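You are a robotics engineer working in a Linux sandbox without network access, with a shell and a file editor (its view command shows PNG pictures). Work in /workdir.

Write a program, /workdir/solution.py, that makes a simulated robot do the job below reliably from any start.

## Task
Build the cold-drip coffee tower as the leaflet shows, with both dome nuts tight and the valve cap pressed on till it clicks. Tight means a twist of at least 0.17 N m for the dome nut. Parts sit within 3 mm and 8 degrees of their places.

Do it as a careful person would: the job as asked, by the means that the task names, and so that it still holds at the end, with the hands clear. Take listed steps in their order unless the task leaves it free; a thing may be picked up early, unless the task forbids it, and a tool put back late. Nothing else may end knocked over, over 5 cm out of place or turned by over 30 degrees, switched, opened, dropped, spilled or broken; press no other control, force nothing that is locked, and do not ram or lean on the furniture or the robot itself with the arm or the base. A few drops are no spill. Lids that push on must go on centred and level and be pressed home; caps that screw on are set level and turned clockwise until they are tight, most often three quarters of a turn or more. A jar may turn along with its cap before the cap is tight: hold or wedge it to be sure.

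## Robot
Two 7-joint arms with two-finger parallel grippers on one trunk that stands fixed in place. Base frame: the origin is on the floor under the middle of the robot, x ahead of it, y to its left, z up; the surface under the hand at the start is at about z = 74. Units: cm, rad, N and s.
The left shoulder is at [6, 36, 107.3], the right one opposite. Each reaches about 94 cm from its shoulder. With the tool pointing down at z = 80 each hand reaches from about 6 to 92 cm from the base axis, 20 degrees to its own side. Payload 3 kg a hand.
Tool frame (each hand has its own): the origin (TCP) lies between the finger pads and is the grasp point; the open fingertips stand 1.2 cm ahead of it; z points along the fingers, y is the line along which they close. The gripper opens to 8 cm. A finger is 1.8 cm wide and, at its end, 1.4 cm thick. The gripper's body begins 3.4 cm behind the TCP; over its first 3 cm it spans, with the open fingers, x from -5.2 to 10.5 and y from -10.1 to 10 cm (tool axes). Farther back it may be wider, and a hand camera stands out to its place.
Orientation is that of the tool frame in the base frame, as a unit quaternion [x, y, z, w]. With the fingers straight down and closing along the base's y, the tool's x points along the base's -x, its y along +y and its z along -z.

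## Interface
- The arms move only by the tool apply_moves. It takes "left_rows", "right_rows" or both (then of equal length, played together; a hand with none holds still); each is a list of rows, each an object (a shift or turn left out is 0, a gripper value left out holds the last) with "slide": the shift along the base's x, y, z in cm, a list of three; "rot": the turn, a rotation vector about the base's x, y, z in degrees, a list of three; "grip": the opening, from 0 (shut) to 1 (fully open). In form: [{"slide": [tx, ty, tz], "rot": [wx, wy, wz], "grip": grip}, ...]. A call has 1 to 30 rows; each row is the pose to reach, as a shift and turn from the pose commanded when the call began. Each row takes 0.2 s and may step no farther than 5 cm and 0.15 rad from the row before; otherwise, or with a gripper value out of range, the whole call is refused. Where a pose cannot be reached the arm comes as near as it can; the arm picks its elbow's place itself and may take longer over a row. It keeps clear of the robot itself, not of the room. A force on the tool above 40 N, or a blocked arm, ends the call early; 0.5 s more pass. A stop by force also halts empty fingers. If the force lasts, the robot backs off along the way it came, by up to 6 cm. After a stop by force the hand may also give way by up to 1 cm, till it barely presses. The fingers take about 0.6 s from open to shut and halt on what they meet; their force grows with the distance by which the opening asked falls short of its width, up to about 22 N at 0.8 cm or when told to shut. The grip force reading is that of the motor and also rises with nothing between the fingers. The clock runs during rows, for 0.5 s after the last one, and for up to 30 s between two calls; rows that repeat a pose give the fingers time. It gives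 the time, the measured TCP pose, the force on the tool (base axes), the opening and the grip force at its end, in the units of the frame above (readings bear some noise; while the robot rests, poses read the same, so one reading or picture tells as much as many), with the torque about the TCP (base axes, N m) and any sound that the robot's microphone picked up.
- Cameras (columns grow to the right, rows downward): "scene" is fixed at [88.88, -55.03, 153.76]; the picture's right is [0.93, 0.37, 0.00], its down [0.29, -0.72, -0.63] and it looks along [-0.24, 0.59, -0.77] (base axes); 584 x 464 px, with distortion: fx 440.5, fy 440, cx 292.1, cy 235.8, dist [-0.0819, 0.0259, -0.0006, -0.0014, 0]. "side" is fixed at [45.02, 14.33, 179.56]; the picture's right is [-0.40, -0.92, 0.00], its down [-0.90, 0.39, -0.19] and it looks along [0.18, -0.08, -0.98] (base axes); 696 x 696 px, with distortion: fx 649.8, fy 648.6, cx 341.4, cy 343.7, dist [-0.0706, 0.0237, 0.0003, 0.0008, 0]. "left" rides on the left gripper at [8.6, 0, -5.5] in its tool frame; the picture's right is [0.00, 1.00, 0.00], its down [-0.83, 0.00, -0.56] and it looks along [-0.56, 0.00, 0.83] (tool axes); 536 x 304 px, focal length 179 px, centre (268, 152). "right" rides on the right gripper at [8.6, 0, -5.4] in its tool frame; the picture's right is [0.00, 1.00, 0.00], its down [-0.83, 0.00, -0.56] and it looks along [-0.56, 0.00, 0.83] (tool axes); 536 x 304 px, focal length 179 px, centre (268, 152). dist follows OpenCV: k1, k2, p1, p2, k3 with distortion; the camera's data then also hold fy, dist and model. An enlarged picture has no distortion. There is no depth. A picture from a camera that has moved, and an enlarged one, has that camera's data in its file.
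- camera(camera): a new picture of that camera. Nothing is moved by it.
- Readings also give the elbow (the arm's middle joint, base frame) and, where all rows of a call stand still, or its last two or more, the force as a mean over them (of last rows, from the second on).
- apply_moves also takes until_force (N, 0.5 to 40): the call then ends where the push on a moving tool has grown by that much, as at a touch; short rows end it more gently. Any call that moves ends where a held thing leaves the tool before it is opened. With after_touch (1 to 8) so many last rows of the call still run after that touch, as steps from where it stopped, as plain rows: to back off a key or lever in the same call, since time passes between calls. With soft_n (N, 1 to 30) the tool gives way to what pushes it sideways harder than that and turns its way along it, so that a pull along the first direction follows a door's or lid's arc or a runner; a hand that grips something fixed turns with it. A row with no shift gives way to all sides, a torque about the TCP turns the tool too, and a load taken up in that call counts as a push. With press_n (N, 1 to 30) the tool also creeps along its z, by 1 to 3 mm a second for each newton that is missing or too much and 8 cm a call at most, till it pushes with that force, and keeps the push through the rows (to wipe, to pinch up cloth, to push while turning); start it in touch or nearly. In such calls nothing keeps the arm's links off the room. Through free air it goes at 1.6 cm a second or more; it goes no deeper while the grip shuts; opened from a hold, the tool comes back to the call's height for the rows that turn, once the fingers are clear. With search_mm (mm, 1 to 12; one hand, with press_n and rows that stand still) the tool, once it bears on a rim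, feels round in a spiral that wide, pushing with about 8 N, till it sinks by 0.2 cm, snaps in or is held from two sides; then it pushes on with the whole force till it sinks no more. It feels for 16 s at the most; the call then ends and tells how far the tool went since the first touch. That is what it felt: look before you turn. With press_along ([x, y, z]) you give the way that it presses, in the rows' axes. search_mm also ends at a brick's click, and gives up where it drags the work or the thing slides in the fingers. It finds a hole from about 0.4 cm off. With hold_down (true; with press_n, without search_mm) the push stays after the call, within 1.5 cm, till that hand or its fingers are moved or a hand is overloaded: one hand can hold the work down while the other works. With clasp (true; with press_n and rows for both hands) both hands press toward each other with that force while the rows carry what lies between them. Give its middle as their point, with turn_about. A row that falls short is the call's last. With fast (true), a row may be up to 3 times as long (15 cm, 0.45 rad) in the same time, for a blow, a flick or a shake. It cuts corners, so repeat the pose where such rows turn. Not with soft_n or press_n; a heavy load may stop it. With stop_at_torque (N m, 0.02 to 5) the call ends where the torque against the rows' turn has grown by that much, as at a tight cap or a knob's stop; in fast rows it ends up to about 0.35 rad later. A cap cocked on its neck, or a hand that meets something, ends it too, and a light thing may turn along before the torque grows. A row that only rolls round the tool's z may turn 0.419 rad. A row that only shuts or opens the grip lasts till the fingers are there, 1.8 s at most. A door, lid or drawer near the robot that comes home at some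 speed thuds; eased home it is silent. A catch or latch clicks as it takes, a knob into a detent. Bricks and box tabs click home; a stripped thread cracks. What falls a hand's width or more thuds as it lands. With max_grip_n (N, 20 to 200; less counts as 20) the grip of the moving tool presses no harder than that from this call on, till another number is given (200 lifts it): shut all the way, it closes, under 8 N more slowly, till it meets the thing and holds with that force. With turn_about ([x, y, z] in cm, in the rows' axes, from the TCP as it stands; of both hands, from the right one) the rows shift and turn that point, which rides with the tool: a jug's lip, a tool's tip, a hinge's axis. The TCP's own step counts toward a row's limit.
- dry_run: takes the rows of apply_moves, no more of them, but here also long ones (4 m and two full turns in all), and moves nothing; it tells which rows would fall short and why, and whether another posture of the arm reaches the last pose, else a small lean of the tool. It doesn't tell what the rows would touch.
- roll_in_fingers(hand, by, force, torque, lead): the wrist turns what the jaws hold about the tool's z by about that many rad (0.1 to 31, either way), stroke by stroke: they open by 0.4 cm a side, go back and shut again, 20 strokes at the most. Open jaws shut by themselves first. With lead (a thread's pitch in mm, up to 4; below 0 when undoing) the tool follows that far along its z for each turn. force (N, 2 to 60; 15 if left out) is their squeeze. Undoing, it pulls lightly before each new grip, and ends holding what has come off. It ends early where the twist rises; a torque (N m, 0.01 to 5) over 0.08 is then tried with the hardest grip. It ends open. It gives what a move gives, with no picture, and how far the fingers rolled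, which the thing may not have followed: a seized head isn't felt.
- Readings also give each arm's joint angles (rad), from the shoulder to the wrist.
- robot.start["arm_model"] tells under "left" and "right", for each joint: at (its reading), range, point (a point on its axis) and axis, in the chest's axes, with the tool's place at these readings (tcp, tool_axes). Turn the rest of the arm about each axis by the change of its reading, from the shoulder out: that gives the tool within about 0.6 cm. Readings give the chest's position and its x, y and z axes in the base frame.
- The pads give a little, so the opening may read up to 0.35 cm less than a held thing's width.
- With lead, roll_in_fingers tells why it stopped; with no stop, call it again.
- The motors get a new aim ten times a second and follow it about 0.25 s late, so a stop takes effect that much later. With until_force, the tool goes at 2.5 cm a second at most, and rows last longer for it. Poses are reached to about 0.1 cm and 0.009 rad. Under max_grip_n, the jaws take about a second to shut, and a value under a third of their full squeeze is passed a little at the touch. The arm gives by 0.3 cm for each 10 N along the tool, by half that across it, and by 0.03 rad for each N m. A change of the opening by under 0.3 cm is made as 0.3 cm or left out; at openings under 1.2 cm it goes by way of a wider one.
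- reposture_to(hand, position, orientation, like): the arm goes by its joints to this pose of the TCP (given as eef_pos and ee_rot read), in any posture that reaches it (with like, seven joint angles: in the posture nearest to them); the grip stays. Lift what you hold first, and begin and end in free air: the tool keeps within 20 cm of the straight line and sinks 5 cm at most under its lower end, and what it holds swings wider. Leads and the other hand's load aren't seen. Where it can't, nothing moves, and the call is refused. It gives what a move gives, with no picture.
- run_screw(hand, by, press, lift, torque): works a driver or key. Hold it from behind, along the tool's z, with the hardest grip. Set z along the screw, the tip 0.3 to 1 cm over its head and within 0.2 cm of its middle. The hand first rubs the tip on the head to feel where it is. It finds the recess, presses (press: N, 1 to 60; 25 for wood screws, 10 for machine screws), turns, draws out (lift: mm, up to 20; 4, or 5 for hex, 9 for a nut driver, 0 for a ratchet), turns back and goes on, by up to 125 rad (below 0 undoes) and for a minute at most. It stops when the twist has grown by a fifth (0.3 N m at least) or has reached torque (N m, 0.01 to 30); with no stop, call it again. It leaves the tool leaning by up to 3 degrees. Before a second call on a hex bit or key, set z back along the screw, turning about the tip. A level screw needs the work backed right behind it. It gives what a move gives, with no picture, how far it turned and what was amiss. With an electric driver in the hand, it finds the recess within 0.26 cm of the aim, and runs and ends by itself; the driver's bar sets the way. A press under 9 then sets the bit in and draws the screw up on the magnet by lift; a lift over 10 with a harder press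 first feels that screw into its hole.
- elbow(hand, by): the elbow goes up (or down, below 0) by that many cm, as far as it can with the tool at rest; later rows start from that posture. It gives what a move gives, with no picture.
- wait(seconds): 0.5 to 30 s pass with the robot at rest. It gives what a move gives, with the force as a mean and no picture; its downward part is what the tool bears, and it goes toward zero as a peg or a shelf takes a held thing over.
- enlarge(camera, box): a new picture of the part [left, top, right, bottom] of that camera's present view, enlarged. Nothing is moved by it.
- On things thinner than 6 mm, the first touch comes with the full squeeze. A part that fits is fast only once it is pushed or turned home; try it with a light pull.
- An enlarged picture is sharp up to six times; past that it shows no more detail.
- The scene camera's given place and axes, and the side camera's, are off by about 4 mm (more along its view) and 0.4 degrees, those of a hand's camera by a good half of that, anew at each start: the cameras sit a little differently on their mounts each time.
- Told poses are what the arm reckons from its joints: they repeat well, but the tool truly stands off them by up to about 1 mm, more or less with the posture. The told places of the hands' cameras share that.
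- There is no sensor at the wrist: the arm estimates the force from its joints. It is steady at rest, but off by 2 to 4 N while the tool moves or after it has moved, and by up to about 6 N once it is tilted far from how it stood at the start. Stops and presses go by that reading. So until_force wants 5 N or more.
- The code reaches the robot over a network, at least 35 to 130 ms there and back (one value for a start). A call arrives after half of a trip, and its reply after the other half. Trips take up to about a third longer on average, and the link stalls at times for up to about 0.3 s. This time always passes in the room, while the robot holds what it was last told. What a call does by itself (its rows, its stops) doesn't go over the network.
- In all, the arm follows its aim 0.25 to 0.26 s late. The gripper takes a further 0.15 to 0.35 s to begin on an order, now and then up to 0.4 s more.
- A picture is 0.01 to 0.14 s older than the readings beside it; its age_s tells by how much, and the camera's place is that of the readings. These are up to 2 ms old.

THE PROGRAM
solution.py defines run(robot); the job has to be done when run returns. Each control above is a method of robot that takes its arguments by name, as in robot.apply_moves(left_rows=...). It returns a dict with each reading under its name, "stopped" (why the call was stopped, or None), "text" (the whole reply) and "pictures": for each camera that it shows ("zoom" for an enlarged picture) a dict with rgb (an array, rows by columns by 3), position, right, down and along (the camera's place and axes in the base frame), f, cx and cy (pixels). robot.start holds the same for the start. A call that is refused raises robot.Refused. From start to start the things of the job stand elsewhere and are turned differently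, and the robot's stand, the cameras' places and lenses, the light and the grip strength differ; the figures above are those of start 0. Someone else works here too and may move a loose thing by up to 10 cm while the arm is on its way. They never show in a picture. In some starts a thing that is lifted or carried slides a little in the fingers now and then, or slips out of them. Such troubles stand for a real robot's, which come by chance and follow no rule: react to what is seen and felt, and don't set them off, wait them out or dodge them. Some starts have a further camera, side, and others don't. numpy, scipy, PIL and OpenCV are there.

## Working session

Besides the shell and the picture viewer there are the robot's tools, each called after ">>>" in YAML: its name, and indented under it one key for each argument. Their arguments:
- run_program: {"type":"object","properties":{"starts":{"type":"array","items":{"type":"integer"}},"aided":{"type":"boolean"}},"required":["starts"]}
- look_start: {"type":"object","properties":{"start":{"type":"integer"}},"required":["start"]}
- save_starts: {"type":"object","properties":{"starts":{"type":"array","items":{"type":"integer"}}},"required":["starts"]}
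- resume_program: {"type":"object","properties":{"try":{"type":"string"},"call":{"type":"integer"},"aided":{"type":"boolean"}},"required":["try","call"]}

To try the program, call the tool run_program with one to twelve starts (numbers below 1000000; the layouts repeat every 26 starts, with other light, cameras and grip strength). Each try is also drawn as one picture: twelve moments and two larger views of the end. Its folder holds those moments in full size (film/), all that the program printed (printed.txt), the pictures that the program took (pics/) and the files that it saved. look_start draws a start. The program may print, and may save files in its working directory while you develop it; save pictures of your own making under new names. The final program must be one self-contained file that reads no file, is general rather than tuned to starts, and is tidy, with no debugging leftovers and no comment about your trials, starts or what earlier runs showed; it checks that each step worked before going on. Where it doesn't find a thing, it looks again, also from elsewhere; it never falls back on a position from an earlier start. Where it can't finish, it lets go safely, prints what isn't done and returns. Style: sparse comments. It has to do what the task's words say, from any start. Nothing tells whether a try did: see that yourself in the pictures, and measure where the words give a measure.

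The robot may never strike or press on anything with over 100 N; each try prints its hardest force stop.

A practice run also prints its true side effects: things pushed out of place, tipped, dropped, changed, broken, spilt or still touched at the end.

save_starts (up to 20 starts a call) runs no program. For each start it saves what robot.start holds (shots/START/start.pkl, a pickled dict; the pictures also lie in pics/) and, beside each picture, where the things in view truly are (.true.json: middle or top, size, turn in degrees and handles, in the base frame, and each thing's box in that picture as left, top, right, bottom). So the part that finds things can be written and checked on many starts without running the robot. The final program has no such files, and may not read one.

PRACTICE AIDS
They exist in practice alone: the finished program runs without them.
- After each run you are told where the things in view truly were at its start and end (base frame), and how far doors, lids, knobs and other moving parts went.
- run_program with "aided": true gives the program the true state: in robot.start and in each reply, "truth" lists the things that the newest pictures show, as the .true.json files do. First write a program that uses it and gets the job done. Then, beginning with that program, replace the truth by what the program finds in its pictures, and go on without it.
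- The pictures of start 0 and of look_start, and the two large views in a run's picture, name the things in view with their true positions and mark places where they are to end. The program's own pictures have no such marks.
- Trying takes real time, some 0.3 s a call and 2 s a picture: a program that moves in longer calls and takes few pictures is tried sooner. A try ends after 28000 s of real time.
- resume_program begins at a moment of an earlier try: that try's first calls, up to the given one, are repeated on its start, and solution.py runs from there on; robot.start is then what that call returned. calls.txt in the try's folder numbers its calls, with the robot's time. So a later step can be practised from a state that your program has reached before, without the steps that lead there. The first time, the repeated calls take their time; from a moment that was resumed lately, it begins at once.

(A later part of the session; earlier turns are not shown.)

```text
                                                                                                                                                                                                                                                                                                                                                                                                                                                                                                                                                                                                                                                                                                                                                                                                                                                                                                                                                                                                                                                                                                                                                                                                                                                                                                                                                                                                                                                                         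                                                                                                                                                                                                                                                                                                                                                                                                                                                                                                                                                                                                                                                                                                                                                                                                                                                                                                                                                                                                                                                                                      
[1014 1562s] END tower 17 real 1913

start 94: the program ran to its end; ended at 1983 s after 1277 calls; force stops 0; side effects: none; picture: runs/027_start94/film.png
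truly, at the start (base frame, cm): tower base middle [64.5, 15.2, 76.1], turned 90.0 degrees; lower post middle [75.5, -2.8, 81.8], turned -83.0 degrees; upper post middle [76.6, -11.9, 81.1], turned -83.0 degrees; tower shelf middle [51.3, -16.6, 75.7], turned -143.0 degrees; lower post middle [76.1, -7.3, 81.8], turned -83.0 degrees; upper post middle [77.2, -16.5, 81.1], turned -83.0 degrees; tower shelf middle [63.7, -21.0, 76.0], turned -89.0 degrees; coffee flask middle [52.5, 37.0, 77.9], turned -33.0 degrees; flask funnel middle [62.6, 36.2, 74.8], turned -91.0 degrees; brew glass middle [85.3, 47.6, 76.5], turned 106.0 degrees; water tank middle [54.4, 9.7, 78.8], turned -78.0 degrees; filter disc middle [48.2, -0.4, 76.2], turned 155.0 degrees; drip sieve middle [78.3, 7.1, 74.7], turned 34.0 degrees; valve needle middle [77.8, -21.1, 79.8], turned -83.0 degrees; tank lid middle [47.0, 26.7, 74.8], turned 76.0 degrees; dome nut middle [58.5, 0.5, 74.9], turned 164.0 degrees
truly, at the end (base frame, cm): tower base middle [64.6, 15.2, 76.1], turned 90.0 degrees; lower post middle [64.5, 22.0, 83.6], turned 0.0 degrees; upper post middle [64.5, 8.5, 95.1], turned -90.0 degrees; tower shelf middle [64.6, 15.2, 99.6], turned 90.0 degrees; lower post middle [64.5, 8.5, 83.6], turned 0.0 degrees; upper post middle [64.5, 22.0, 95.1], turned -180.0 degrees; tower shelf middle [64.5, 15.2, 88.4], turned -90.0 degrees; coffee flask middle [64.5, 15.2, 80.2], turned -63.0 degrees; flask funnel middle [64.5, 15.1, 84.1], turned -121.0 degrees; brew glass middle [64.6, 15.3, 90.6], turned 132.0 degrees; water tank middle [64.5, 15.2, 102.4], turned -63.0 degrees; filter disc middle [64.6, 15.3, 91.7], turned 175.0 degrees; drip sieve middle [64.6, 15.3, 94.9], turned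 3.0 degrees; valve needle middle [64.5, 15.2, 104.2], turned -40.0 degrees; tank lid middle [64.5, 15.2, 107.3], turned 89.0 degrees; dome nut middle [64.5, 22.0, 101.1], turned 83.0 degrees
                                                                                                                                                                                                                                                                                                                                                                                                                                                                                                                                                                                                                                                                                                                                                                                                                                                                                                                                                                                                                                                                                                                                                                                                                                                                                                                                                                                                                                                                                                                                                                                                                                                                                                                                                                                                                                                                                                                                                                                                                                                                                                                                                                                                                                                                                                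                                                                                                                                                                                                                                                               
[1277 1983s] END tower 17 real 2531
```

```bash
cd /workdir; for s in 52 79 81 84 86 89 64 92 94; do echo "== $s"; grep -hE "ARM|leant|BUG|NOT STANDING|LEANS|TIPPED|felt to go|TROUBLE|Not done|lean no" runs/027_start$s/printed.txt | cut -c1-170 | awk '/lean no/{n++; next}{print} END{print "lean no:",n}' | head -24; done
```

```text
== 52
[866 1311s] TIPPED 1
[868 1311s]   lean LEANS [64, 65, 30, 65, 27] ERR [-0.56  0.87 -0.08] tilt 0.1/3 yaw -0.8
[954 1434s] TIPPED -1
[956 1434s]   lean LEANS [65, 29, 65, 29, 65] ERR [ 0.39 -1.56 -0.08] tilt 0.1/4 yaw -0.7
[1035 1542s] TIPPED 1
[1037 1542s]   lean LEANS [65, 65, 30, 65, 28] ERR [-0.76  0.64 -0.08] tilt 0.1/3 yaw -0.9
lean no: 6
== 79
[85 143s] TROUBLE ('the flask is no longer where it was',) build>carry_on>do_step>set_on>pick>grasp
[940 1406s] TIPPED 1
[942 1406s]   lean LEANS [25, 65, 22, 26, 21] ERR [-1.03 -0.28 -0.08] tilt 0.0/3 yaw -0.6
[1020 1515s] TIPPED -1
[1022 1515s]   lean LEANS [26, 23, 62, 21, 29] ERR [ 1.89 -0.08 -0.08] tilt 0.0/5 yaw -0.7
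[1095 1615s] TIPPED 1
[1097 1615s]   lean LEANS [24, 56, 22, 29, 20] ERR [-1.27 -0.6  -0.08] tilt 0.0/4 yaw -0.5
lean no: 6
== 81
[661 951s] TROUBLE ('the nut has swung too far in the fingers',) run>build>carry_on>do_step>screw_on>insert>over
[994 1469s] TIPPED 1
[996 1469s]   lean LEANS [24, 46, 19, 25, 19] ERR [-1.84 -0.16 -0.08] tilt 0.1/6 yaw -0.3
[1083 1586s] TIPPED -1
[1085 1586s]   lean LEANS [16, 15, 40, 17, 28] ERR [ 1.65 -0.17 -0.08] tilt 0.1/6 yaw -0.3
[1156 1689s] TIPPED 1
[1158 1689s]   lean LEANS [22, 52, 20, 23, 20] ERR [-1.84 -0.18 -0.1 ] tilt 0.1/6 yaw -0.3
lean no: 7
== 84
[926 1422s] TIPPED 1
[928 1422s]   lean LEANS [28, 67, 27, 36, 25] ERR [-0.98  0.46 -0.08] tilt 0.2/3 yaw 0.3
[1005 1536s] TIPPED -1
[1007 1536s]   lean LEANS [35, 27, 68, 22, 30] ERR [ 1.09 -0.63 -0.08] tilt 0.2/3 yaw 0.3
[1084 1648s] TIPPED 1
[1086 1648s]   lean LEANS [48, 66, 27, 31, 26] ERR [-0.81  0.66 -0.08] tilt 0.2/3 yaw 0.3
lean no: 6
== 86
[206 322s] TROUBLE ('stopped in row 5 (right hand): the held thing left the tool; the commanded pose is now the measured one',) carry_on>do_step>set_on>pick>move>play
[900 1481s] TIPPED 1
[920 1503s] TROUBLE ('stopped in row 7 (right hand): the held thing left the tool; the commanded pose is now the measured one',) carry_on>do_step>set_on>insert>travel>mov
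[991 1572s] TROUBLE ('stopped in row 5 (right hand): the held thing left the tool; the commanded pose is now the measured one',) carry_on>do_step>set_on>pick>move>play
[1112 1710s] TIPPED -1
[1173 1789s] TIPPED 1
lean no: 11
== 89
[442 540s] TROUBLE ('the upper post does not go into its seat',) run>build>carry_on>do_step>set_on>insert
[938 1421s] TIPPED 1
[940 1421s]   lean LEANS [28, 67, 25, 67, 24] ERR [-0.86  1.09 -0.08] tilt 0.2/4 yaw -0.1
[1022 1531s] TIPPED -1
[1024 1531s]   lean LEANS [66, 27, 66, 27, 32] ERR [ 1.13 -0.74 -0.08] tilt 0.2/3 yaw -0.1
[1105 1638s] TIPPED 1
[1107 1638s]   lean LEANS [27, 68, 25, 57, 25] ERR [-0.7   1.1  -0.08] tilt 0.2/3 yaw -0.1
lean no: 7
== 64
[1005 1568s] TIPPED 1
[1007 1568s]   lean LEANS [23, 41, 18, 26, 18] ERR [-1.56 -0.03 -0.08] tilt 0.1/6 yaw -0.1
[1086 1688s] TIPPED -1
[1088 1688s]   lean LEANS [22, 21, 56, 19, 24] ERR [ 1.45 -0.2  -0.08] tilt 0.1/3 yaw -0.6
[1162 1801s] TIPPED 1
[1164 1801s]   lean LEANS [28, 56, 17, 23, 18] ERR [-0.99 -0.12 -0.08] tilt 0.1/3 yaw -0.6
lean no: 6
== 92
[832 1307s] TIPPED 1
[834 1307s]   lean LEANS [24, 54, 19, 29, 19] ERR [-1.58  0.   -0.08] tilt 0.3/5 yaw -0.6
[918 1421s] TIPPED -1
[920 1421s]   lean LEANS [26, 22, 60, 21, 21] ERR [ 1.21 -0.14 -0.08] tilt 0.3/3 yaw -0.5
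[991 1527s] TIPPED 1
[993 1527s]   lean LEANS [27, 65, 19, 27, 20] ERR [-1.25 -0.38 -0.09] tilt 0.3/3 yaw -0.5
lean no: 6
== 94
[326 529s] TROUBLE ('the lower post does not go into its seat',) run>build>carry_on>do_step>set_on>insert
[1088 1723s] TIPPED 1
[1090 1723s]   lean LEANS [18, 42, 19, 26, 20] ERR [-1.69  0.04 -0.08] tilt 0.7/7 yaw -0.4
[1169 1837s] TIPPED -1
[1171 1837s]   lean LEANS [27, 23, 64, 25, 20] ERR [ 1.36  0.03 -0.08] tilt 0.7/3 yaw -0.6
[1254 1948s] TIPPED 1
[1256 1948s]   lean LEANS [19, 41, 20, 26, 20] ERR [-1.62 -0.01 -0.08] tilt 0.7/6 yaw -0.6
lean no: 6
```

```bash
cd /workdir; cat dev/seg.sh; grep -n "STEP" runs/027_start86/printed.txt | cut -c1-60 | tr '\n' ';'; echo; grep -hE "lean |TIPPED" runs/027_start86/printed.txt | cut -c1-150; grep -n "STEP 1[123]" runs/027_start86/printed.txt
```

```text
# seg.sh RUN FROM TO [width]
awk -v a=$2 -v b=$3 '{ if (match($0,/^\[[0-9]+/)) n=substr($0,2,RLENGTH-1)+0; if (n>=a && n<=b) print }' runs/$1/printed.txt | grep -v -E "\['hardest press" | grep -v -E 'recheck|search rest|^Trouble|^ *$|track_base' | sed -E 's/ [0-9]+s\]/]/; s/ +/ /g; s/\[ /[/g; s/, /,/g' | cut -c1-${4:-170}
39:[81 112s] STEP 0 flask real 354;51:[117 186s] STEP 1 funnel real 412;63:[154 234s] STEP 2 lower post real 454;78:[194 301s] STEP 3 lower post real 506;103:[259 359s] STEP 3 lower post real 564;115:[293 416s] STEP 4 shelf real 598;128:[335 470s] STEP 5 glass real 636;139:[369 517s] STEP 6 filter real 673;151:[402 562s] STEP 7 sieve real 711;163:[434 605s] STEP 8 upper post real 749;178:[476 658s] STEP 9 upper post real 786;193:[511 701s] STEP 10 shelf real 819;208:[554 755s] STEP 11 nut real 860;245:[669 1028s] STEP 12 nut real 1430;286:[810 1354s] STEP 13 tank real 2089;299:[839 1391s] STEP 14 needle real 2122;317:[902 1481s] STEP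 15 lid real 2194;334:[978 1543s] STEP 15 lid real 2243;350:[1045 1610s] STEP 15 lid real 2289;372:[1114 1710s] STEP 16 cap real 2365;
[81 112s]   pick flask [62.55 12.97 77.8 ] tilt 0 right cost 0.3 lean 0/0 hold [0. 0. 5.] to [ 75.14 -10.08  76.22]
[117 186s]   pick funnel [66.17  4.95 74.81] tilt 0 right cost 1.1 lean 0/0 hold [0.  0.  1.6] to [ 75.11 -10.03  83.22]
[154 234s]   pick lower post [ 82.65 -29.2   81.85] tilt 0 right cost 0.5 lean 0/0 hold [ 0.   0.  10.6] to [68.47 -8.71 76.72]
[194 301s]   pick lower post [ 82.36 -24.61  81.85] tilt 0 right cost 0.9 lean 10/10 hold [ 0.   0.  10.6] to [ 81.87 -11.36  76.72]
[259 359s]   pick lower post [ 82.36 -24.55  81.85] tilt 0 right cost 1.2 lean 10/10 hold [ 0.   0.  10.6] to [ 81.87 -11.36  76.72]
[300 428s]   pick shelf [ 71.14 -28.68  76.03] tilt 0 right cost 2.5 lean 0/0 hold [-3.   0.   1.7] to [ 75.09 -10.01  87.72]
[335 470s]   pick glass [92.83 27.71 78.2 ] tilt 0 left cost 5.3 lean 30/30 hold [0.  0.  6.8] to [ 75.05 -10.02  86.32]
[369 517s]   pick filter [57.2  -0.21 76.21] tilt 0 right cost 1.3 lean 0/0 hold [0. 0. 5.] to [ 75.05 -10.02  91.47]
[402 562s]   pick sieve [69.1  24.76 74.73] tilt 0 left cost 3.0 lean 20/20 hold [0.   0.   1.85] to [ 75.16 -10.05  94.12]
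[434 605s]   pick upper post [ 83.23 -38.35  81.1 ] tilt 0 right cost 0.4 lean 0/0 hold [0.  0.  9.5] to [68.39 -8.75 88.92]
[476 658s]     lean frame v2 share 0.76 moved [ 0.02 -0.01 -0.  ] turn [-0.27  0.05 -0.05] 
[476 658s]   lean no [76, 75, 75, 45, 43] ERR [ 0.01  0.12 -0.08] tilt 0.2/0 yaw -0.2
[476 658s]   pick upper post [ 82.94 -33.78  81.1 ] tilt 0 right cost 1.0 lean 10/10 hold [0.  0.  9.5] to [ 81.81 -11.36  88.92]
[511 701s]     lean frame v2 share 0.73 moved [ 0.02 -0.06 -0.01] turn [-0.2   0.04 -0.11] 
[511 701s]   lean no [73, 73, 73, 40, 39] ERR [-0.06  0.11 -0.08] tilt 0.1/0 yaw -0.1
[518 713s]   pick shelf [ 53.89 -39.12  74.65] tilt 0 right cost 4.1 lean 0/0 hold [0.   0.   1.45] to [ 75.15 -10.05  98.92]
[554 755s]     lean frame v2 share 0.75 moved [ 0.1  -0.01 -0.01] turn [-0.14  0.03  0.03] 
[554 755s]   lean no [75, 75, 75, 38, 35] ERR [-0.09  0.07 -0.08] tilt 0.1/0 yaw -0.1
[563 773s]   pick nut [ 67.69 -40.07  74.86] tilt 0 right cost 3.3 lean 0/0 hold [0.   0.   1.78] to [ 68.39  -8.75 100.12]
[669 1028s]     lean frame v2 share 0.76 moved [-0.02  0.02 -0.03] turn [-0.09  0.02  0.02] 
[669 1028s]   lean no [75, 75, 75, 37, 33] ERR [ 0.09  0.19 -0.08] tilt 0.1/0 yaw 1.0
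[677 1052s]   pick nut [58.74 -7.11 74.86] tilt 0 right cost 9.2 lean 10/10 hold [0.   0.   1.78] to [ 81.81 -11.35 100.12]
[810 1354s]     lean frame v2 share 0.70 moved [-0.01 -0.03 -0.  ] turn [ 0.06 -0.01 -0.09] 
[810 1354s]   lean no [69, 69, 69, 36, 35] ERR [ 0.09  0.13 -0.08] tilt 0.1/0 yaw 1.0
[810 1354s]   pick tank [78.37  4.23 78.87] tilt 0 left cost 2.6 lean 20/20 hold [0. 0. 8.] to [ 75.14 -10.02  97.52]
[839 1391s]     lean frame v2 share 0.70 moved [-0.03 -0.01 -0.02] turn [ 0.   -0.   -0.09] 
[839 1391s]   lean no [69, 69, 69, 36, 35] ERR [-0.04 -0.02 -0.08] tilt 0.1/0 yaw -0.3
[839 1391s]   pick needle [ 83.53 -43.07  79.8 ] tilt 0 right cost 1.5 lean 10/10 hold [ 0.   0.  10.2] to [ 75.14 -10.02  98.72]
[900 1481s] TIPPED 1
[902 1481s]     lean frame v2 share 0.72 moved [-0.09 -0.01 -0.01] turn [-0.13  0.03  0.13] 
[902 1481s]   lean no [72, 72, 72, 37, 37] ERR [-0.06  0.06 -0.08] tilt 0.1/0 yaw -0.4
[902 1481s]   pick lid [53.22 11.84 74.8 ] tilt 0 right cost 1.6 lean 10/10 hold [0.   0.   1.95] to [ 75.22 -10.04 106.42]
[978 1543s]     lean frame v2 share 0.72 moved [-0.06 -0.03 -0.  ] turn [-0.12  0.02  0.13] 
[978 1543s]   lean no [71, 71, 71, 37, 36] ERR [-0.06  0.06 -0.08] tilt 0.1/0 yaw -0.4
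[978 1543s]   pick lid [53.57  8.81 74.8 ] tilt 0 right cost 1.6 lean 10/10 hold [0.   0.   1.95] to [ 75.22 -10.04 106.42]
[1045 1610s]     lean frame v2 share 0.72 moved [-0.06 -0.01 -0.01] turn [-0.13  0.03  0.14] 
[1045 1610s]   lean no [72, 72, 72, 36, 36] ERR [-0.06  0.06 -0.08] tilt 0.1/0 yaw -0.4
[1045 1610s]   pick lid [53.75  8.75 74.8 ] tilt 0 right cost 1.6 lean 0/0 hold [0.   0.   1.95] to [ 75.22 -10.04 106.42]
[1112 1710s] TIPPED -1
[1114 1710s]     lean frame v2 share 0.71 moved [ 0.01 -0.01 -0.01] turn [-0.08  0.02  0.02] 
[1114 1710s]   lean no [70, 71, 71, 37, 36] ERR [-0.13  0.07 -0.08] tilt 0.1/0 yaw -0.3
[1114 1710s]   pick cap [ 57.91 -17.08  74.9 ] tilt 0 right cost 2.0 lean 0/0 hold [0.   0.   1.75] to [ 75.16 -10.04 108.52]
[1173 1789s] TIPPED 1
[1175 1789s]     lean frame v2 share 0.71 moved [-0.04 -0.04 -0.01] turn [-0.08  0.02  0.16] 
[1175 1789s]   lean no [71, 71, 71, 36, 36] ERR [-0.09  0.07 -0.08] tilt 0.1/0 yaw -0.3
208:[554 755s] STEP 11 nut real 860
245:[669 1028s] STEP 12 nut real 1430
286:[810 1354s] STEP 13 tank real 2089
```

```bash
cd /workdir; sh dev/seg.sh 027_start86 476 900 190 | grep -v "lean frame" | cut -c1-175 | head -120
```

```text
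[476] lean no [76,75,75,45,43] ERR [0.01 0.12 -0.08] tilt 0.2/0 yaw -0.2
[476] STEP 9 upper post real 786
[476] pick upper post [82.94 -33.78 81.1 ] tilt 0 right cost 1.0 lean 10/10 hold [0. 0. 9.5] to [81.81 -11.36 88.92]
[479] refit upper post v2 merit 1.38 share 0.54 moved [0.15 -0.03 -0. ] ERR [-0.01 0.09 -0. ] tilt 0.0/0 yaw -0.1
[483] feel 10 met False left [0. 0.04 0.06] F [0.6,0.6,-1.3]
[490] held upper post shares [([46],46,8)] slid(tool) [-0.02 -0. 0. ] swung [0.09 -0.01 0. ] w 1.94 v2 ERR [0.05 0.06 0.01] tilt 0.2/0 yaw -0.1
[495] held upper post shares [([57],57,8)] slid(tool) [-0.05 0. 0.05] swung [-0.03 -0. 0. ] w 1.94 v2 ERR [0.04 0.09 -0.05] tilt 0.1/0 yaw 0.1
[495] track shelf v2 share 0.74 moved [0.02 -0.02 0. ] turn [-0.01 -0.05 0.13] ERR [0.04 0.1 -0.08] tilt 0.1/0 yaw -0.1
[498] held upper post shares [([58],58,8)] slid(tool) [-0.02 0. 0. ] swung [-0.04 0.05 -0. ] w 1.94 v2 ERR [-0. 0.1 -0.09] tilt 0.1/0 yaw 0.7
[498] track shelf v2 share 0.74 moved [-0. 0. -0.] turn [0. -0.01 0.06] ERR [0.04 0.11 -0.08] tilt 0.1/0 yaw -0.1
[502] feel 8 met True left [0.03 -0.06 0.81] F [1.9,0.2,-1.5]
[504] held upper post shares [([44],44,8)] slid(tool) [-0.04 0. -0. ] swung [0.2 -0.02 0. ] w 1.94 v2 ERR [-0.01 -0.02 -0.08] tilt 0.4/0 yaw 0.7
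[508] inspect upper post v2 share 0.60 moved [-0.02 -0.04 -0.04] turn [0. 0.06 0.43] ERR [-0.01 0.07 -0.12] tilt 0.1/0 yaw 1.4
[511] lean no [73,73,73,40,39] ERR [-0.06 0.11 -0.08] tilt 0.1/0 yaw -0.1
[511] STEP 10 shelf real 819
[518] track upper post v2 share 0.73 moved [0.05 -0.04 -0. ] turn [-0.02 -0. 0.11] ERR [-0.13 0.08 -0.08] tilt 0.1/0 yaw 0.3
[518] track upper post v2 share 0.65 moved [0.01 0.06 -0. ] turn [-0.09 -0.01 0.56] ERR [-0.09 0.11 -0.08] tilt 0.1/0 yaw 1.9
[518] pick shelf [53.89 -39.12 74.65] tilt 0 right cost 4.1 lean 0/0 hold [0. 0. 1.45] to [75.15 -10.05 98.92]
[521] refit shelf v2 merit 1.22 share 0.68 moved [0.07 0.07 -0.04] ERR [-0.04 0.15 0.01] tilt 0.2/0 yaw 0.0
[525] feel 10 met False left [0.03 0.02 -0.06] F [1.1,0.4,-0.9]
[532] held shelf shares [([58],58,8)] slid(tool) [-0.05 0. 0. ] swung [-0.26 0.05 0. ] w 5.53 v2 ERR [-0.11 0.13 -0. ] tilt 0.3/0 yaw 0.0
[537] held shelf shares [([61],61,8)] slid(tool) [-0.03 -0. 0.04] swung [0.07 -0.1 -0. ] w 5.53 v2 ERR [-0.15 -0.01 -0.1 ] tilt 0.1/0 yaw 0.0
[540] held shelf shares [([51],51,8)] slid(tool) [-0.04 0. 0. ] swung [-0.36 0.07 -0. ] w 5.53 v2 ERR [-0.06 -0.04 -0.03] tilt 0.4/0 yaw 0.0
[544] feel 8 met True left [0.03 -0. 0.82] F [0.8,0.3,-0.9]
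[548] inspect shelf v2 share 0.71 moved [0.01 0.09 0.05] turn [-0.03 0.05 -0.05] ERR [-0.09 0.07 -0.03] tilt 0.1/0 yaw -0.1
[554] lean no [75,75,75,38,35] ERR [-0.09 0.07 -0.08] tilt 0.1/0 yaw -0.1
[554] STEP 11 nut real 860
[557] track upper post v2 share 0.80 moved [0.06 -0.15 -0. ] turn [0.48 -0.19 0.98] ERR [0.03 -0.07 -0.08] tilt 0.5/0 yaw 1.2
[561] feel 10 met False left [0.01 0.06 0.03] F [-1.0,1.7,3.1]
[563] pick nut [67.69 -40.07 74.86] tilt 0 right cost 3.3 lean 0/0 hold [0. 0. 1.78] to [68.39 -8.75 100.12]
[565] refit nut v1 merit 1.49 share 0.76 moved [-0. 0.03 0. ] ERR [-0.11 0.06 -0.04] tilt 0.0/0
[568] feel 10 met False left [-0.03 0. -0.11] F [1.0,-0.3,-1.2]
[574] held nut shares [([57],57,2)] slid(tool) [-0. -0. -0.04] swung [-0. 0. 0.] w 2.36 v1 ERR [-0.09 0.02 -0.06] tilt 0.6/0
[579] held nut shares [([51],51,2)] slid(tool) [-0.01 -0. -0.13] swung [-0. 0.01 -0. ] w 2.36 v2 ERR [-0.06 -0.03 0.05] tilt 0.3/1
[579] track upper post v2 share 0.60 moved [-0.1 0.06 -0. ] turn [-0.06 -0.14 -0.42] ERR [-0.04 0.11 -0.08] tilt 0.1/0 yaw -0.5
[582] held nut shares [([57],57,2)] slid(tool) [0. 0. 0.01] swung [-0.01 0.01 0. ] w 2.36 v2 ERR [-0.08 -0.06 0.14] tilt 0.2/0
[582] track upper post v2 share 0.67 moved [0.02 0.07 -0. ] turn [-0.41 0.07 -0.01] ERR [-0.02 0.18 -0.08] tilt 0.5/0 yaw -0.5
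[586] feel 8 met True left [0.08 -0.04 1.56] F [0.5,0.2,-1.2]
[586] free turn -1 140
[586] free turn 1 170
[587] stroke False 132 of 132 z 102.56 w 2.36 F [1.9,0.8,1.7] Tz -0.02 helper F [-0.6,0.2,2.1] Tz 0.12
[591] stroke False 162 of 162 z 102.50 w 2.41 F [1.6,-3.0,0.2] Tz 0.05 helper F [-1.8,2.6,2.8] Tz 0.27
[595] stroke False 162 of 162 z 102.40 w 2.38 F [0.2,-2.4,-1.4] Tz 0.04 helper F [-1.5,3.7,3.1] Tz 0.27
[599] stroke False 161 of 161 z 102.40 w 2.39 F [0.4,-0.1,1.3] Tz -0.06 helper F [-1.8,1.4,2.5] Tz 0.2
[603] stroke False 162 of 162 z 102.37 w 2.40 F [0.0,0.3,1.6] Tz 0.04 helper F [-0.7,1.8,2.7] Tz 0.2
[607] stroke False 162 of 162 z 102.37 w 2.36 F [0.9,0.9,2.1] Tz 0.03 helper F [-1.2,1.4,2.7] Tz 0.26
[611] stroke False 162 of 162 z 102.28 w 2.41 F [1.8,-0.3,2.3] Tz -0.08 helper F [-1.8,1.4,2.2] Tz 0.22
[615] stroke False 162 of 162 z 102.13 w 2.38 F [1.3,-1.1,-0.8] Tz 0.05 helper F [-1.7,2.9,2.8] Tz 0.22
[619] stroke False 162 of 162 z 102.22 w 2.40 F [1.4,1.0,2.3] Tz 0.03 helper F [-0.8,-0.1,2.2] Tz 0.18
[623] stroke False 162 of 162 z 102.15 w 2.39 F [0.6,-0.6,2.3] Tz -0.01 helper F [-1.3,3.0,2.0] Tz 0.27
[627] stroke False 162 of 162 z 102.11 w 2.36 F [0.9,0.9,1.8] Tz -0.07 helper F [-0.5,1.6,2.4] Tz 0.23
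[631] stroke True 125 of 161 z 102.05 w 2.41 F [1.6,0.9,-0.3] Tz 0.05 helper F [-0.2,1.5,2.7] Tz 0.2
[635] stroke False 162 of 162 z 102.04 w 2.39 F [1.7,0.7,1.6] Tz -0.09 helper F [0.4,0.3,1.4] Tz 0.13
[639] stroke True 13 of 161 z 102.01 w 2.36 F [0.3,0.8,-1.6] Tz -0.07 helper F [-1.0,0.7,2.8] Tz 0.17
[643] stroke True 112 of 162 z 101.91 w 2.43 F [1.9,0.5,-1.8] Tz -0.14 helper F [-1.2,2.7,1.8] Tz 0.39
[647] stroke True 15 of 161 z 101.98 w 2.36 F [0.3,-0.4,-1.0] Tz -0.2 helper F [-1.2,1.2,2.6] Tz 0.6
[651] stroke True 1 of 161 z 101.91 w 2.43 F [0.5,1.2,-0.2] Tz -0.2 helper F [-1.8,-0.1,2.6] Tz 0.49
[655] stroke True 4 of 162 z 101.91 w 2.41 F [1.2,0.8,-2.5] Tz -0.12 helper F [-1.8,1.2,3.1] Tz 0.47
[659] stroke False 36 of 37 z 101.94 w 2.40 F [-0.8,1.1,-1.0] Tz 0.33 helper F [2.7,0.5,3.2] Tz -0.12
[666] inspect nut v2 share 0.73 moved [0.08 -0.07 -0.03] turn [0.03 -0.18 -0. ] ERR [-0.05 0.16 -0.11] tilt 0.2/0
[669] lean no [75,75,75,37,33] ERR [0.09 0.19 -0.08] tilt 0.1/0 yaw 1.0
[669] STEP 12 nut real 1430
[672] track upper post v2 share 0.81 moved [0.1 -0.15 -0. ] turn [0.46 0. 1.76] ERR [-0.03 0.03 -0.08] tilt 0.1/0 yaw 1.3
[676] feel 10 met False left [0. 0.02 -0.03] F [-1.1,2.7,1.9]
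[677] pick nut [58.74 -7.11 74.86] tilt 0 right cost 9.2 lean 10/10 hold [0. 0. 1.78] to [81.81 -11.35 100.12]
[679] refit nut v1 merit 1.45 share 0.71 moved [-0.02 0.04 0. ] 
[683] feel 10 met False left [-0.01 -0.03 0.02] F [1.5,0.3,-1.8]
[689] held nut shares [([52],52,2)] slid(tool) [-0. 0. -0.03] swung [-0. -0.02 -0. ] w 2.40 v1 
[693] held nut shares [([29],29,2),([29],54,134)] slid(tool) [-0.74 0. -0.74] swung [0. -0.02 0. ] w 2.40 v1 
[693] track upper post v1 share 0.53 moved [-0.05 -0.06 0. ] turn [-0.19 -0.23 -0. ] ERR [-0.06 0.06 -0.08] tilt 0.3/0 yaw 3.0
[696] held nut shares [([32],32,2),([32],53,134)] slid(tool) [0.7 -0. 0.49] swung [0. 8.02 0. ] w 2.40 v2 
[696] track upper post v2 share 0.65 moved [-0.06 0.01 -0. ] turn [0.11 -0.32 -2.2 ] ERR [-0.12 0.07 -0.08] tilt 0.5/0 yaw 0.8
[700] feel 8 met True left [0.03 -0.14 1.63] F [1.9,1.5,-1.3]
[700] free turn -1 80
[700] free turn 1 80
[701] stroke False 71 of 72 z 102.60 w 2.39 F [1.5,0.6,1.9] Tz -0.05 helper F [-1.8,1.3,3.5] Tz 0.33
[705] stroke False 152 of 152 z 102.53 w 2.38 F [0.5,-0.2,2.9] Tz 0.05 helper F [-1.8,2.7,3.0] Tz 0.41
[709] stroke False 152 of 152 z 102.53 w 2.38 F [2.2,-1.6,1.2] Tz -0.05 helper F [-3.9,2.3,2.4] Tz 0.41
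[713] stroke False 151 of 151 z 102.43 w 2.38 F [2.6,-1.5,-1.4] Tz 0.02 helper F [-2.2,2.7,1.9] Tz 0.26
[717] stroke True 96 of 152 z 102.49 w 2.36 F [0.9,-0.3,-0.7] Tz -0.11 helper F [-0.8,0.9,1.7] Tz 0.16
[721] stroke False 152 of 151 z 102.41 w 2.38 F [2.2,-0.3,2.6] Tz 0.04 helper F [-3.1,1.8,2.9] Tz 0.39
[725] stroke True 85 of 152 z 102.34 w 2.38 F [0.4,0.1,-2.1] Tz 0.08 helper F [-2.0,1.1,2.1] Tz 0.31
[729] stroke False 152 of 152 z 102.30 w 2.38 F [2.6,-0.1,-1.3] Tz 0.04 helper F [-3.4,2.4,2.1] Tz 0.29
[733] stroke False 151 of 152 z 102.26 w 2.38 F [1.5,-0.2,0.9] Tz 0.09 helper F [-2.1,1.3,1.9] Tz 0.19
[737] stroke False 151 of 151 z 102.17 w 2.38 F [-0.8,0.9,-0.9] Tz -0.03 helper F [-0.2,0.8,2.5] Tz 0.11
[741] stroke True 28 of 151 z 102.22 w 2.38 F [1.3,1.1,-1.5] Tz -0.08 helper F [-1.8,1.8,3.6] Tz 0.21
[745] stroke False 151 of 151 z 102.17 w 2.38 F [-0.1,-0.7,1.1] Tz -0.01 helper F [-1.8,1.7,1.7] Tz 0.32
[749] stroke False 151 of 151 z 102.11 w 2.38 F [-0.5,0.0,-1.1] Tz 0.1 helper F [0.2,0.1,2.4] Tz 0.16
[753] stroke False 151 of 151 z 102.14 w 2.38 F [0.6,1.3,3.7] Tz 0.02 helper F [0.5,0.8,2.7] Tz 0.14
[757] stroke True 148 of 152 z 101.90 w 2.38 F [0.4,0.2,-0.5] Tz -0.02 helper F [-1.2,1.1,2.1] Tz 0.2
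[761] stroke False 152 of 152 z 102.03 w 2.38 F [3.4,-0.4,-0.1] Tz -0.06 helper F [-3.0,0.3,2.2] Tz 0.25
[765] stroke True 117 of 152 z 102.01 w 2.36 F [1.7,0.9,-1.2] Tz -0.29 helper F [-1.3,0.1,2.6] Tz 0.28
[769] stroke True 0 of 152 z 101.99 w 2.38 F [1.1,1.4,-1.8] Tz 0.04 helper F [-1.7,2.1,1.8] Tz 0.3
[773] stroke True 0 of 151 z 101.89 w 2.38 F [1.1,1.6,-1.2] Tz -0.19 helper F [-1.6,0.9,2.0] Tz 0.36
[777] stroke True 3 of 151 z 101.96 w 2.38 F [1.4,1.7,0.0] Tz -0.03 helper F [-0.1,0.2,2.6] Tz 0.16
[781] stroke False 36 of 37 z 101.98 w 2.38 F [2.6,-2.3,-1.1] Tz 0.19 helper F [-2.1,4.0,1.9] Tz 0.28
[789] track upper post v2 share 0.59 moved [-0.04 -0. 0. ] turn [0.22 0.22 -0.98] ERR [-0.06 0.09 -0.08] tilt 0.3/0 yaw 5.8
[793] feel 10 met False left [-0.01 -0.03 0.03] F [2.2,0.9,-3.3]
[804] inspect nut v2 share 0.68 moved [0.12 -0. 0.04] turn [-0.52 0.12 0. ] 
[810] lean no [69,69,69,36,35] ERR [0.09 0.13 -0.08] tilt 0.1/0 yaw 1.0
[810] STEP 13 tank real 2089
[810] pick tank [78.37 4.23 78.87] tilt 0 left cost 2.6 lean 20/20 hold [0. 0. 8.] to [75.14 -10.02 97.52]
[813] refit tank v2 merit 1.00 share 0.44 moved [0.03 -0.05 -0.07] ERR [-0.1 -0.02 0. ] tilt 0.0/0
[815] feel 10 met False left [0.05 0.06 -0. ] F [-1.8,1.1,0.6]
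[820] held tank shares [([37],37,8)] slid(tool) [0.03 -0. 0.05] swung [0.01 -0.08 0. ] w 5.78 v2 ERR [-0.01 -0.04 -0.06] tilt 0.1/0
[824] held tank shares [([45],45,8)] slid(tool) [-0.01 -0. -0.02] swung [-0.12 -0.06 -0. ] w 5.78 v2 ERR [-0.02 0.03 -0. ] tilt 0.1/0
[824] track shelf v2 share 0.72 moved [-0.12 -0.15 -0. ] turn [-0. -0.17 -0.45] ERR [-0.03 -0.02 -0.08] tilt 0.1/0 yaw 0.6
[827] held tank shares [([46],46,8)] slid(tool) [-0.03 0. 0.05] swung [-0.02 -0.05 -0. ] w 5.78 v2 ERR [0.06 -0. -0.05] tilt 0.3/0
[827] track shelf v2 share 0.72 moved [-0.01 0.01 -0. ] turn [0.08 0.04 0.12] ERR [-0.04 -0.02 -0.08] tilt 0.1/0 yaw 0.7
[831] feel 8 met True left [0.02 -0.06 0.81] F [-0.5,0.8,1.5]
[835] inspect tank v2 share 0.47 moved [-0.01 -0. 0.02] turn [0.32 -0.4 0. ] ERR [-0.06 -0.02 -0.06] tilt 0.5/0
[839] lean no [69,69,69,36,35] ERR [-0.04 -0.02 -0.08] tilt 0.1/0 yaw -0.3
[839] STEP 14 needle real 2122
[839] pick needle [83.53 -43.07 79.8 ] tilt 0 right cost 1.5 lean 10/10 hold [0. 0. 10.2] to [75.14 -10.02 98.72]
[845] refit needle v2 merit 1.08 share 0.57 moved [0. 0.05 0. ] ERR [-0.16 0.18 -0. ] tilt 0.0/0
[849] feel 10 met False left [-0.01 -0.01 0.02] F [0.7,0.5,-0.1]
[856] held needle shares [([31],31,8),([31],31,134)] slid(tool) [0.01 0. 0.05] swung [-0.26 -0.72 0. ] w 1.11 v2 ERR [-0.14 0.11 -0.07] tilt 0.7/0
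[861] held needle shares [([69],69,8)] slid(tool) [-0.05 -0. -0.01] swung [-0.14 0.27 0. ] w 1.11 v2 ERR [-0.17 0.01 -0.03] tilt 0.1/1
[861] track tank v2 share 0.56 moved [0.03 0.07 -0. ] turn [-1.26 0.12 0. ] ERR [-0.11 0.03 -0.08] tilt 1.0/0
[864] held needle shares [([70],70,8)] slid(tool) [-0.03 -0. -0.01] swung [-0.12 0.08 0. ] w 1.11 v2 ERR [-0.09 0.1 -0.05] tilt 0.3/1
```

```bash
cd /workdir; ls runs/027_start86 | head; sed -n 788,800p runs/027_start86/calls.txt | cut -c1-260; for d in runs/02[2457]_*; do n=$(grep -E "pick nut" $d/printed.txt | sed -E 's/.*(left|right) cost ([0-9.]+).*/\1:\2/' | tr '\n' ' '); echo "$(basename $d) $n"; done
```

```text
calls.txt
film
film.png
log.pkl
pics
printed.txt
solution.py
788 1324.0 s enlarge
789 1324.1 s enlarge
790 1324.9 s apply_moves
791 1325.7 s apply_moves
792 1326.5 s apply_moves
793 1329.2 s apply_moves
794 1330.4 s apply_moves
795 1331.3 s apply_moves
796 1332.1 s apply_moves
797 1332.9 s apply_moves
798 1334.1 s apply_moves
799 1336.1 s apply_moves
800 1337.2 s apply_moves
022_start26 right:7.2 left:3.3 
022_start27 right:5.8 right:6.6 
022_start29 
022_start32 left:6.9 left:7.0 
022_start34 right:3.2 right:9.5 right:9.6 
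022_start38 right:3.4 left:3.7 
022_start42 
022_start43 left:5.9 left:4.8 
022_start45 right:4.2 right:6.1 
024_start53 right:5.9 right:6.7 right:6.7 
024_start55 right:4.5 right:3.7 right:9.0 right:5.2 right:5.9 right:4.4 right:8.0 right:8.0 left:4.8 left:9.2 left:6.8 left:5.5 
024_start58 
024_start60 
024_start63 right:5.8 right:6.4 left:3.2 
024_start66 
024_start68 left:6.2 left:6.1 
024_start71 right:4.2 right:6.4 
025_start54 right:3.7 right:4.9 
025_start56 right:3.4 left:6.3 
025_start57 right:3.7 left:4.3 
025_start59 right:3.4 left:6.1 
025_start61 right:3.3 left:5.7 
025_start62 right:3.2 left:3.3 
025_start65 right:3.3 left:5.3 right:8.1 left:5.2 left:5.2 right:6.2 right:6.3 left:5.7 
025_start67 right:4.0 right:6.2 
025_start70 right:2.8 right:6.0 
027_start52 right:6.6 left:3.3 
027_start64 right:3.9 left:4.1 
027_start79 left:7.5 right:6.6 
027_start81 right:4.1 right:7.4 right:7.2 
027_start84 left:7.0 left:6.1 
027_start86 right:3.3 right:9.2 
027_start89 right:5.7 left:3.3 
027_start92 right:3.2 right:6.3 
027_start94 left:6.8 left:4.7 
```

```bash
cd /workdir; sh dev/seg.sh 027_start81 640 720 190 | grep -v "lean frame" | cut -c1-175 | head -30; echo; sh dev/seg.sh 027_start89 385 445 190 | grep -v "lean frame" | cut -c1-175 | head -44
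```

```text
[642] held nut shares [([49],49,2)] slid(tool) [-0.03 0. 0. ] swung [0. 0.01 -0. ] w 2.42 v2 
[651] track upper post v2 share 0.66 moved [0.08 0.06 -0. ] turn [-0.26 -0.07 1.06] ERR [0.02 -0.03 -0.08] tilt 0.3/0 yaw -0.8
[654] feel 10 met False left [-0.1 0. 0.01] F [-3.4,-2.1,-0.3]
[659] held nut shares [([38],38,2)] slid(tool) [-0.03 -0. -0.16] swung [-0.01 -0. -0. ] w 2.41 v1 
[659] track upper post v1 share 0.60 moved [0.06 -0.03 -0. ] turn [-0.08 0.25 -0.3 ] ERR [-0.01 -0.11 -0.08] tilt 0.3/0 yaw 0.4
[661] held nut shares [([29],29,2),([29],64,134)] slid(tool) [-0.75 0. -0.77] swung [0. -28.03 -0. ] w 2.41 v1 
[661] track upper post v1 share 0.63 moved [0.08 -0.03 -0. ] turn [0.11 0.43 0.05] ERR [0.07 -0.13 -0.08] tilt 0.7/0 yaw 0.4
[661] TROUBLE ('the nut has swung too far in the fingers',) run>build>carry_on>do_step>screw_on>insert>over
[670] held nut shares [([23],31,2),([23],45,134)] slid(tool) [0.68 -0. 0.53] swung [0.01 28.1 0. ] w 2.41 v2 
[674] feel 6 met True left [0.1 0.01 1.18] F [0.1,0.0,-1.3]
[678] refit nut v2 merit 1.46 share 0.67 moved [-0.23 -0.19 0.01] 

[385] refit upper post v2 merit 1.33 share 0.63 moved [0.02 0.11 0. ] ERR [0.03 0.09 -0. ] tilt 0.0/0 yaw -0.2
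[389] feel 10 met False left [0.04 -0.02 -0.01] F [-0.8,0.7,1.5]
[396] held upper post shares [([44],51,8)] slid(tool) [-0.07 -0. 1.1 ] swung [0.15 -2.86 -0. ] w 1.93 v2 ERR [0.28 0.04 -1.07] tilt 2.9/1 yaw -0.2
[401] held upper post shares [([46],46,8)] slid(tool) [0.05 0. -0.01] swung [0.26 2.59 -0. ] w 1.93 v2 ERR [-0.12 -0.1 -1.02] tilt 2.7/3 yaw -0.2
[401] track shelf v2 share 0.72 moved [-0.12 0.05 0. ] turn [0.03 0.02 -0.12] ERR [0.05 0.03 -0.08] tilt 0.4/0 yaw -0.4
[404] held upper post shares [([52],52,8)] slid(tool) [-0.01 0. -0.06] swung [0.15 -0.31 -0. ] w 1.93 v2 ERR [-0.05 -0.02 -1.06] tilt 0.2/0 yaw -0.5
[404] track shelf v2 share 0.70 moved [-0.01 0.01 0. ] turn [0.09 0.01 0.14] ERR [0.04 0.04 -0.08] tilt 0.3/0 yaw -0.3
[408] feel 8 met False left [-0.05 0.03 0.09] F [-0.3,0.5,0.2]
[411] held upper post shares [([47],47,8)] slid(tool) [0.01 -0. 0.06] swung [0.06 0.3 -0. ] w 1.93 v2 ERR [-0.02 0.01 -1.07] tilt 0.4/1 yaw -0.4
[411] track shelf v2 share 0.70 moved [0.01 0.01 -0. ] turn [-0.01 0.01 -0.04] ERR [0.04 0.06 -0.08] tilt 0.3/0 yaw -0.3
[415] feel 8 met False left [-0.02 -0.03 0.01] F [-2.0,0.0,0.2]
[418] held upper post shares [([44],44,8)] slid(tool) [0.01 -0. 0.02] swung [0.08 0.5 -0. ] w 1.93 v2 ERR [-0.06 -0.06 -1.08] tilt 0.3/0 yaw -0.6
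[418] track shelf v2 share 0.70 moved [-0. -0.02 0. ] turn [-0.02 0.01 0.04] ERR [0.04 0.04 -0.08] tilt 0.4/0 yaw -0.2
[422] feel 8 met False left [-0.07 0. -0.02] F [-1.5,0.3,1.0]
[425] held upper post shares [([48],48,8)] slid(tool) [-0.02 -0. -0. ] swung [-0.03 -0.56 0. ] w 1.93 v2 ERR [-0.04 0. -1.11] tilt 0.9/1 yaw -0.6
[425] track shelf v2 share 0.71 moved [-0.01 0. 0. ] turn [0. 0.03 0.01] ERR [0.03 0.04 -0.08] tilt 0.3/0 yaw -0.2
[429] feel 8 met False left [0.05 -0.03 -0.09] F [-0.3,-0.4,-0.1]
[432] held upper post shares [([47],47,8)] slid(tool) [0.01 -0. -0.03] swung [-0.01 0.51 -0. ] w 1.93 v2 ERR [-0.1 -0.04 -1.04] tilt 0.7/0 yaw -0.2
[432] track shelf v2 share 0.71 moved [-0. -0.02 -0. ] turn [0.02 -0.03 -0.05] ERR [0.03 0.02 -0.08] tilt 0.3/0 yaw -0.3
[435] feel 8 met False left [-0.06 -0.04 -0.06] F [-1.5,0.0,0.6]
[438] held upper post shares [([46],46,8)] slid(tool) [-0.01 -0. 0.08] swung [0.02 0.05 -0. ] w 1.93 v2 ERR [0.01 -0.05 -1.13] tilt 0.1/0 yaw -0.7
[438] track shelf v2 share 0.70 moved [-0. 0.01 -0. ] turn [-0.03 0.04 0. ] ERR [0.02 0.03 -0.08] tilt 0.3/0 yaw -0.3
[441] feel 8 met False left [0.03 0.02 0.04] F [-1.7,1.3,1.2]
[442] TROUBLE ('the upper post does not go into its seat',) run>build>carry_on>do_step>set_on>insert
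```

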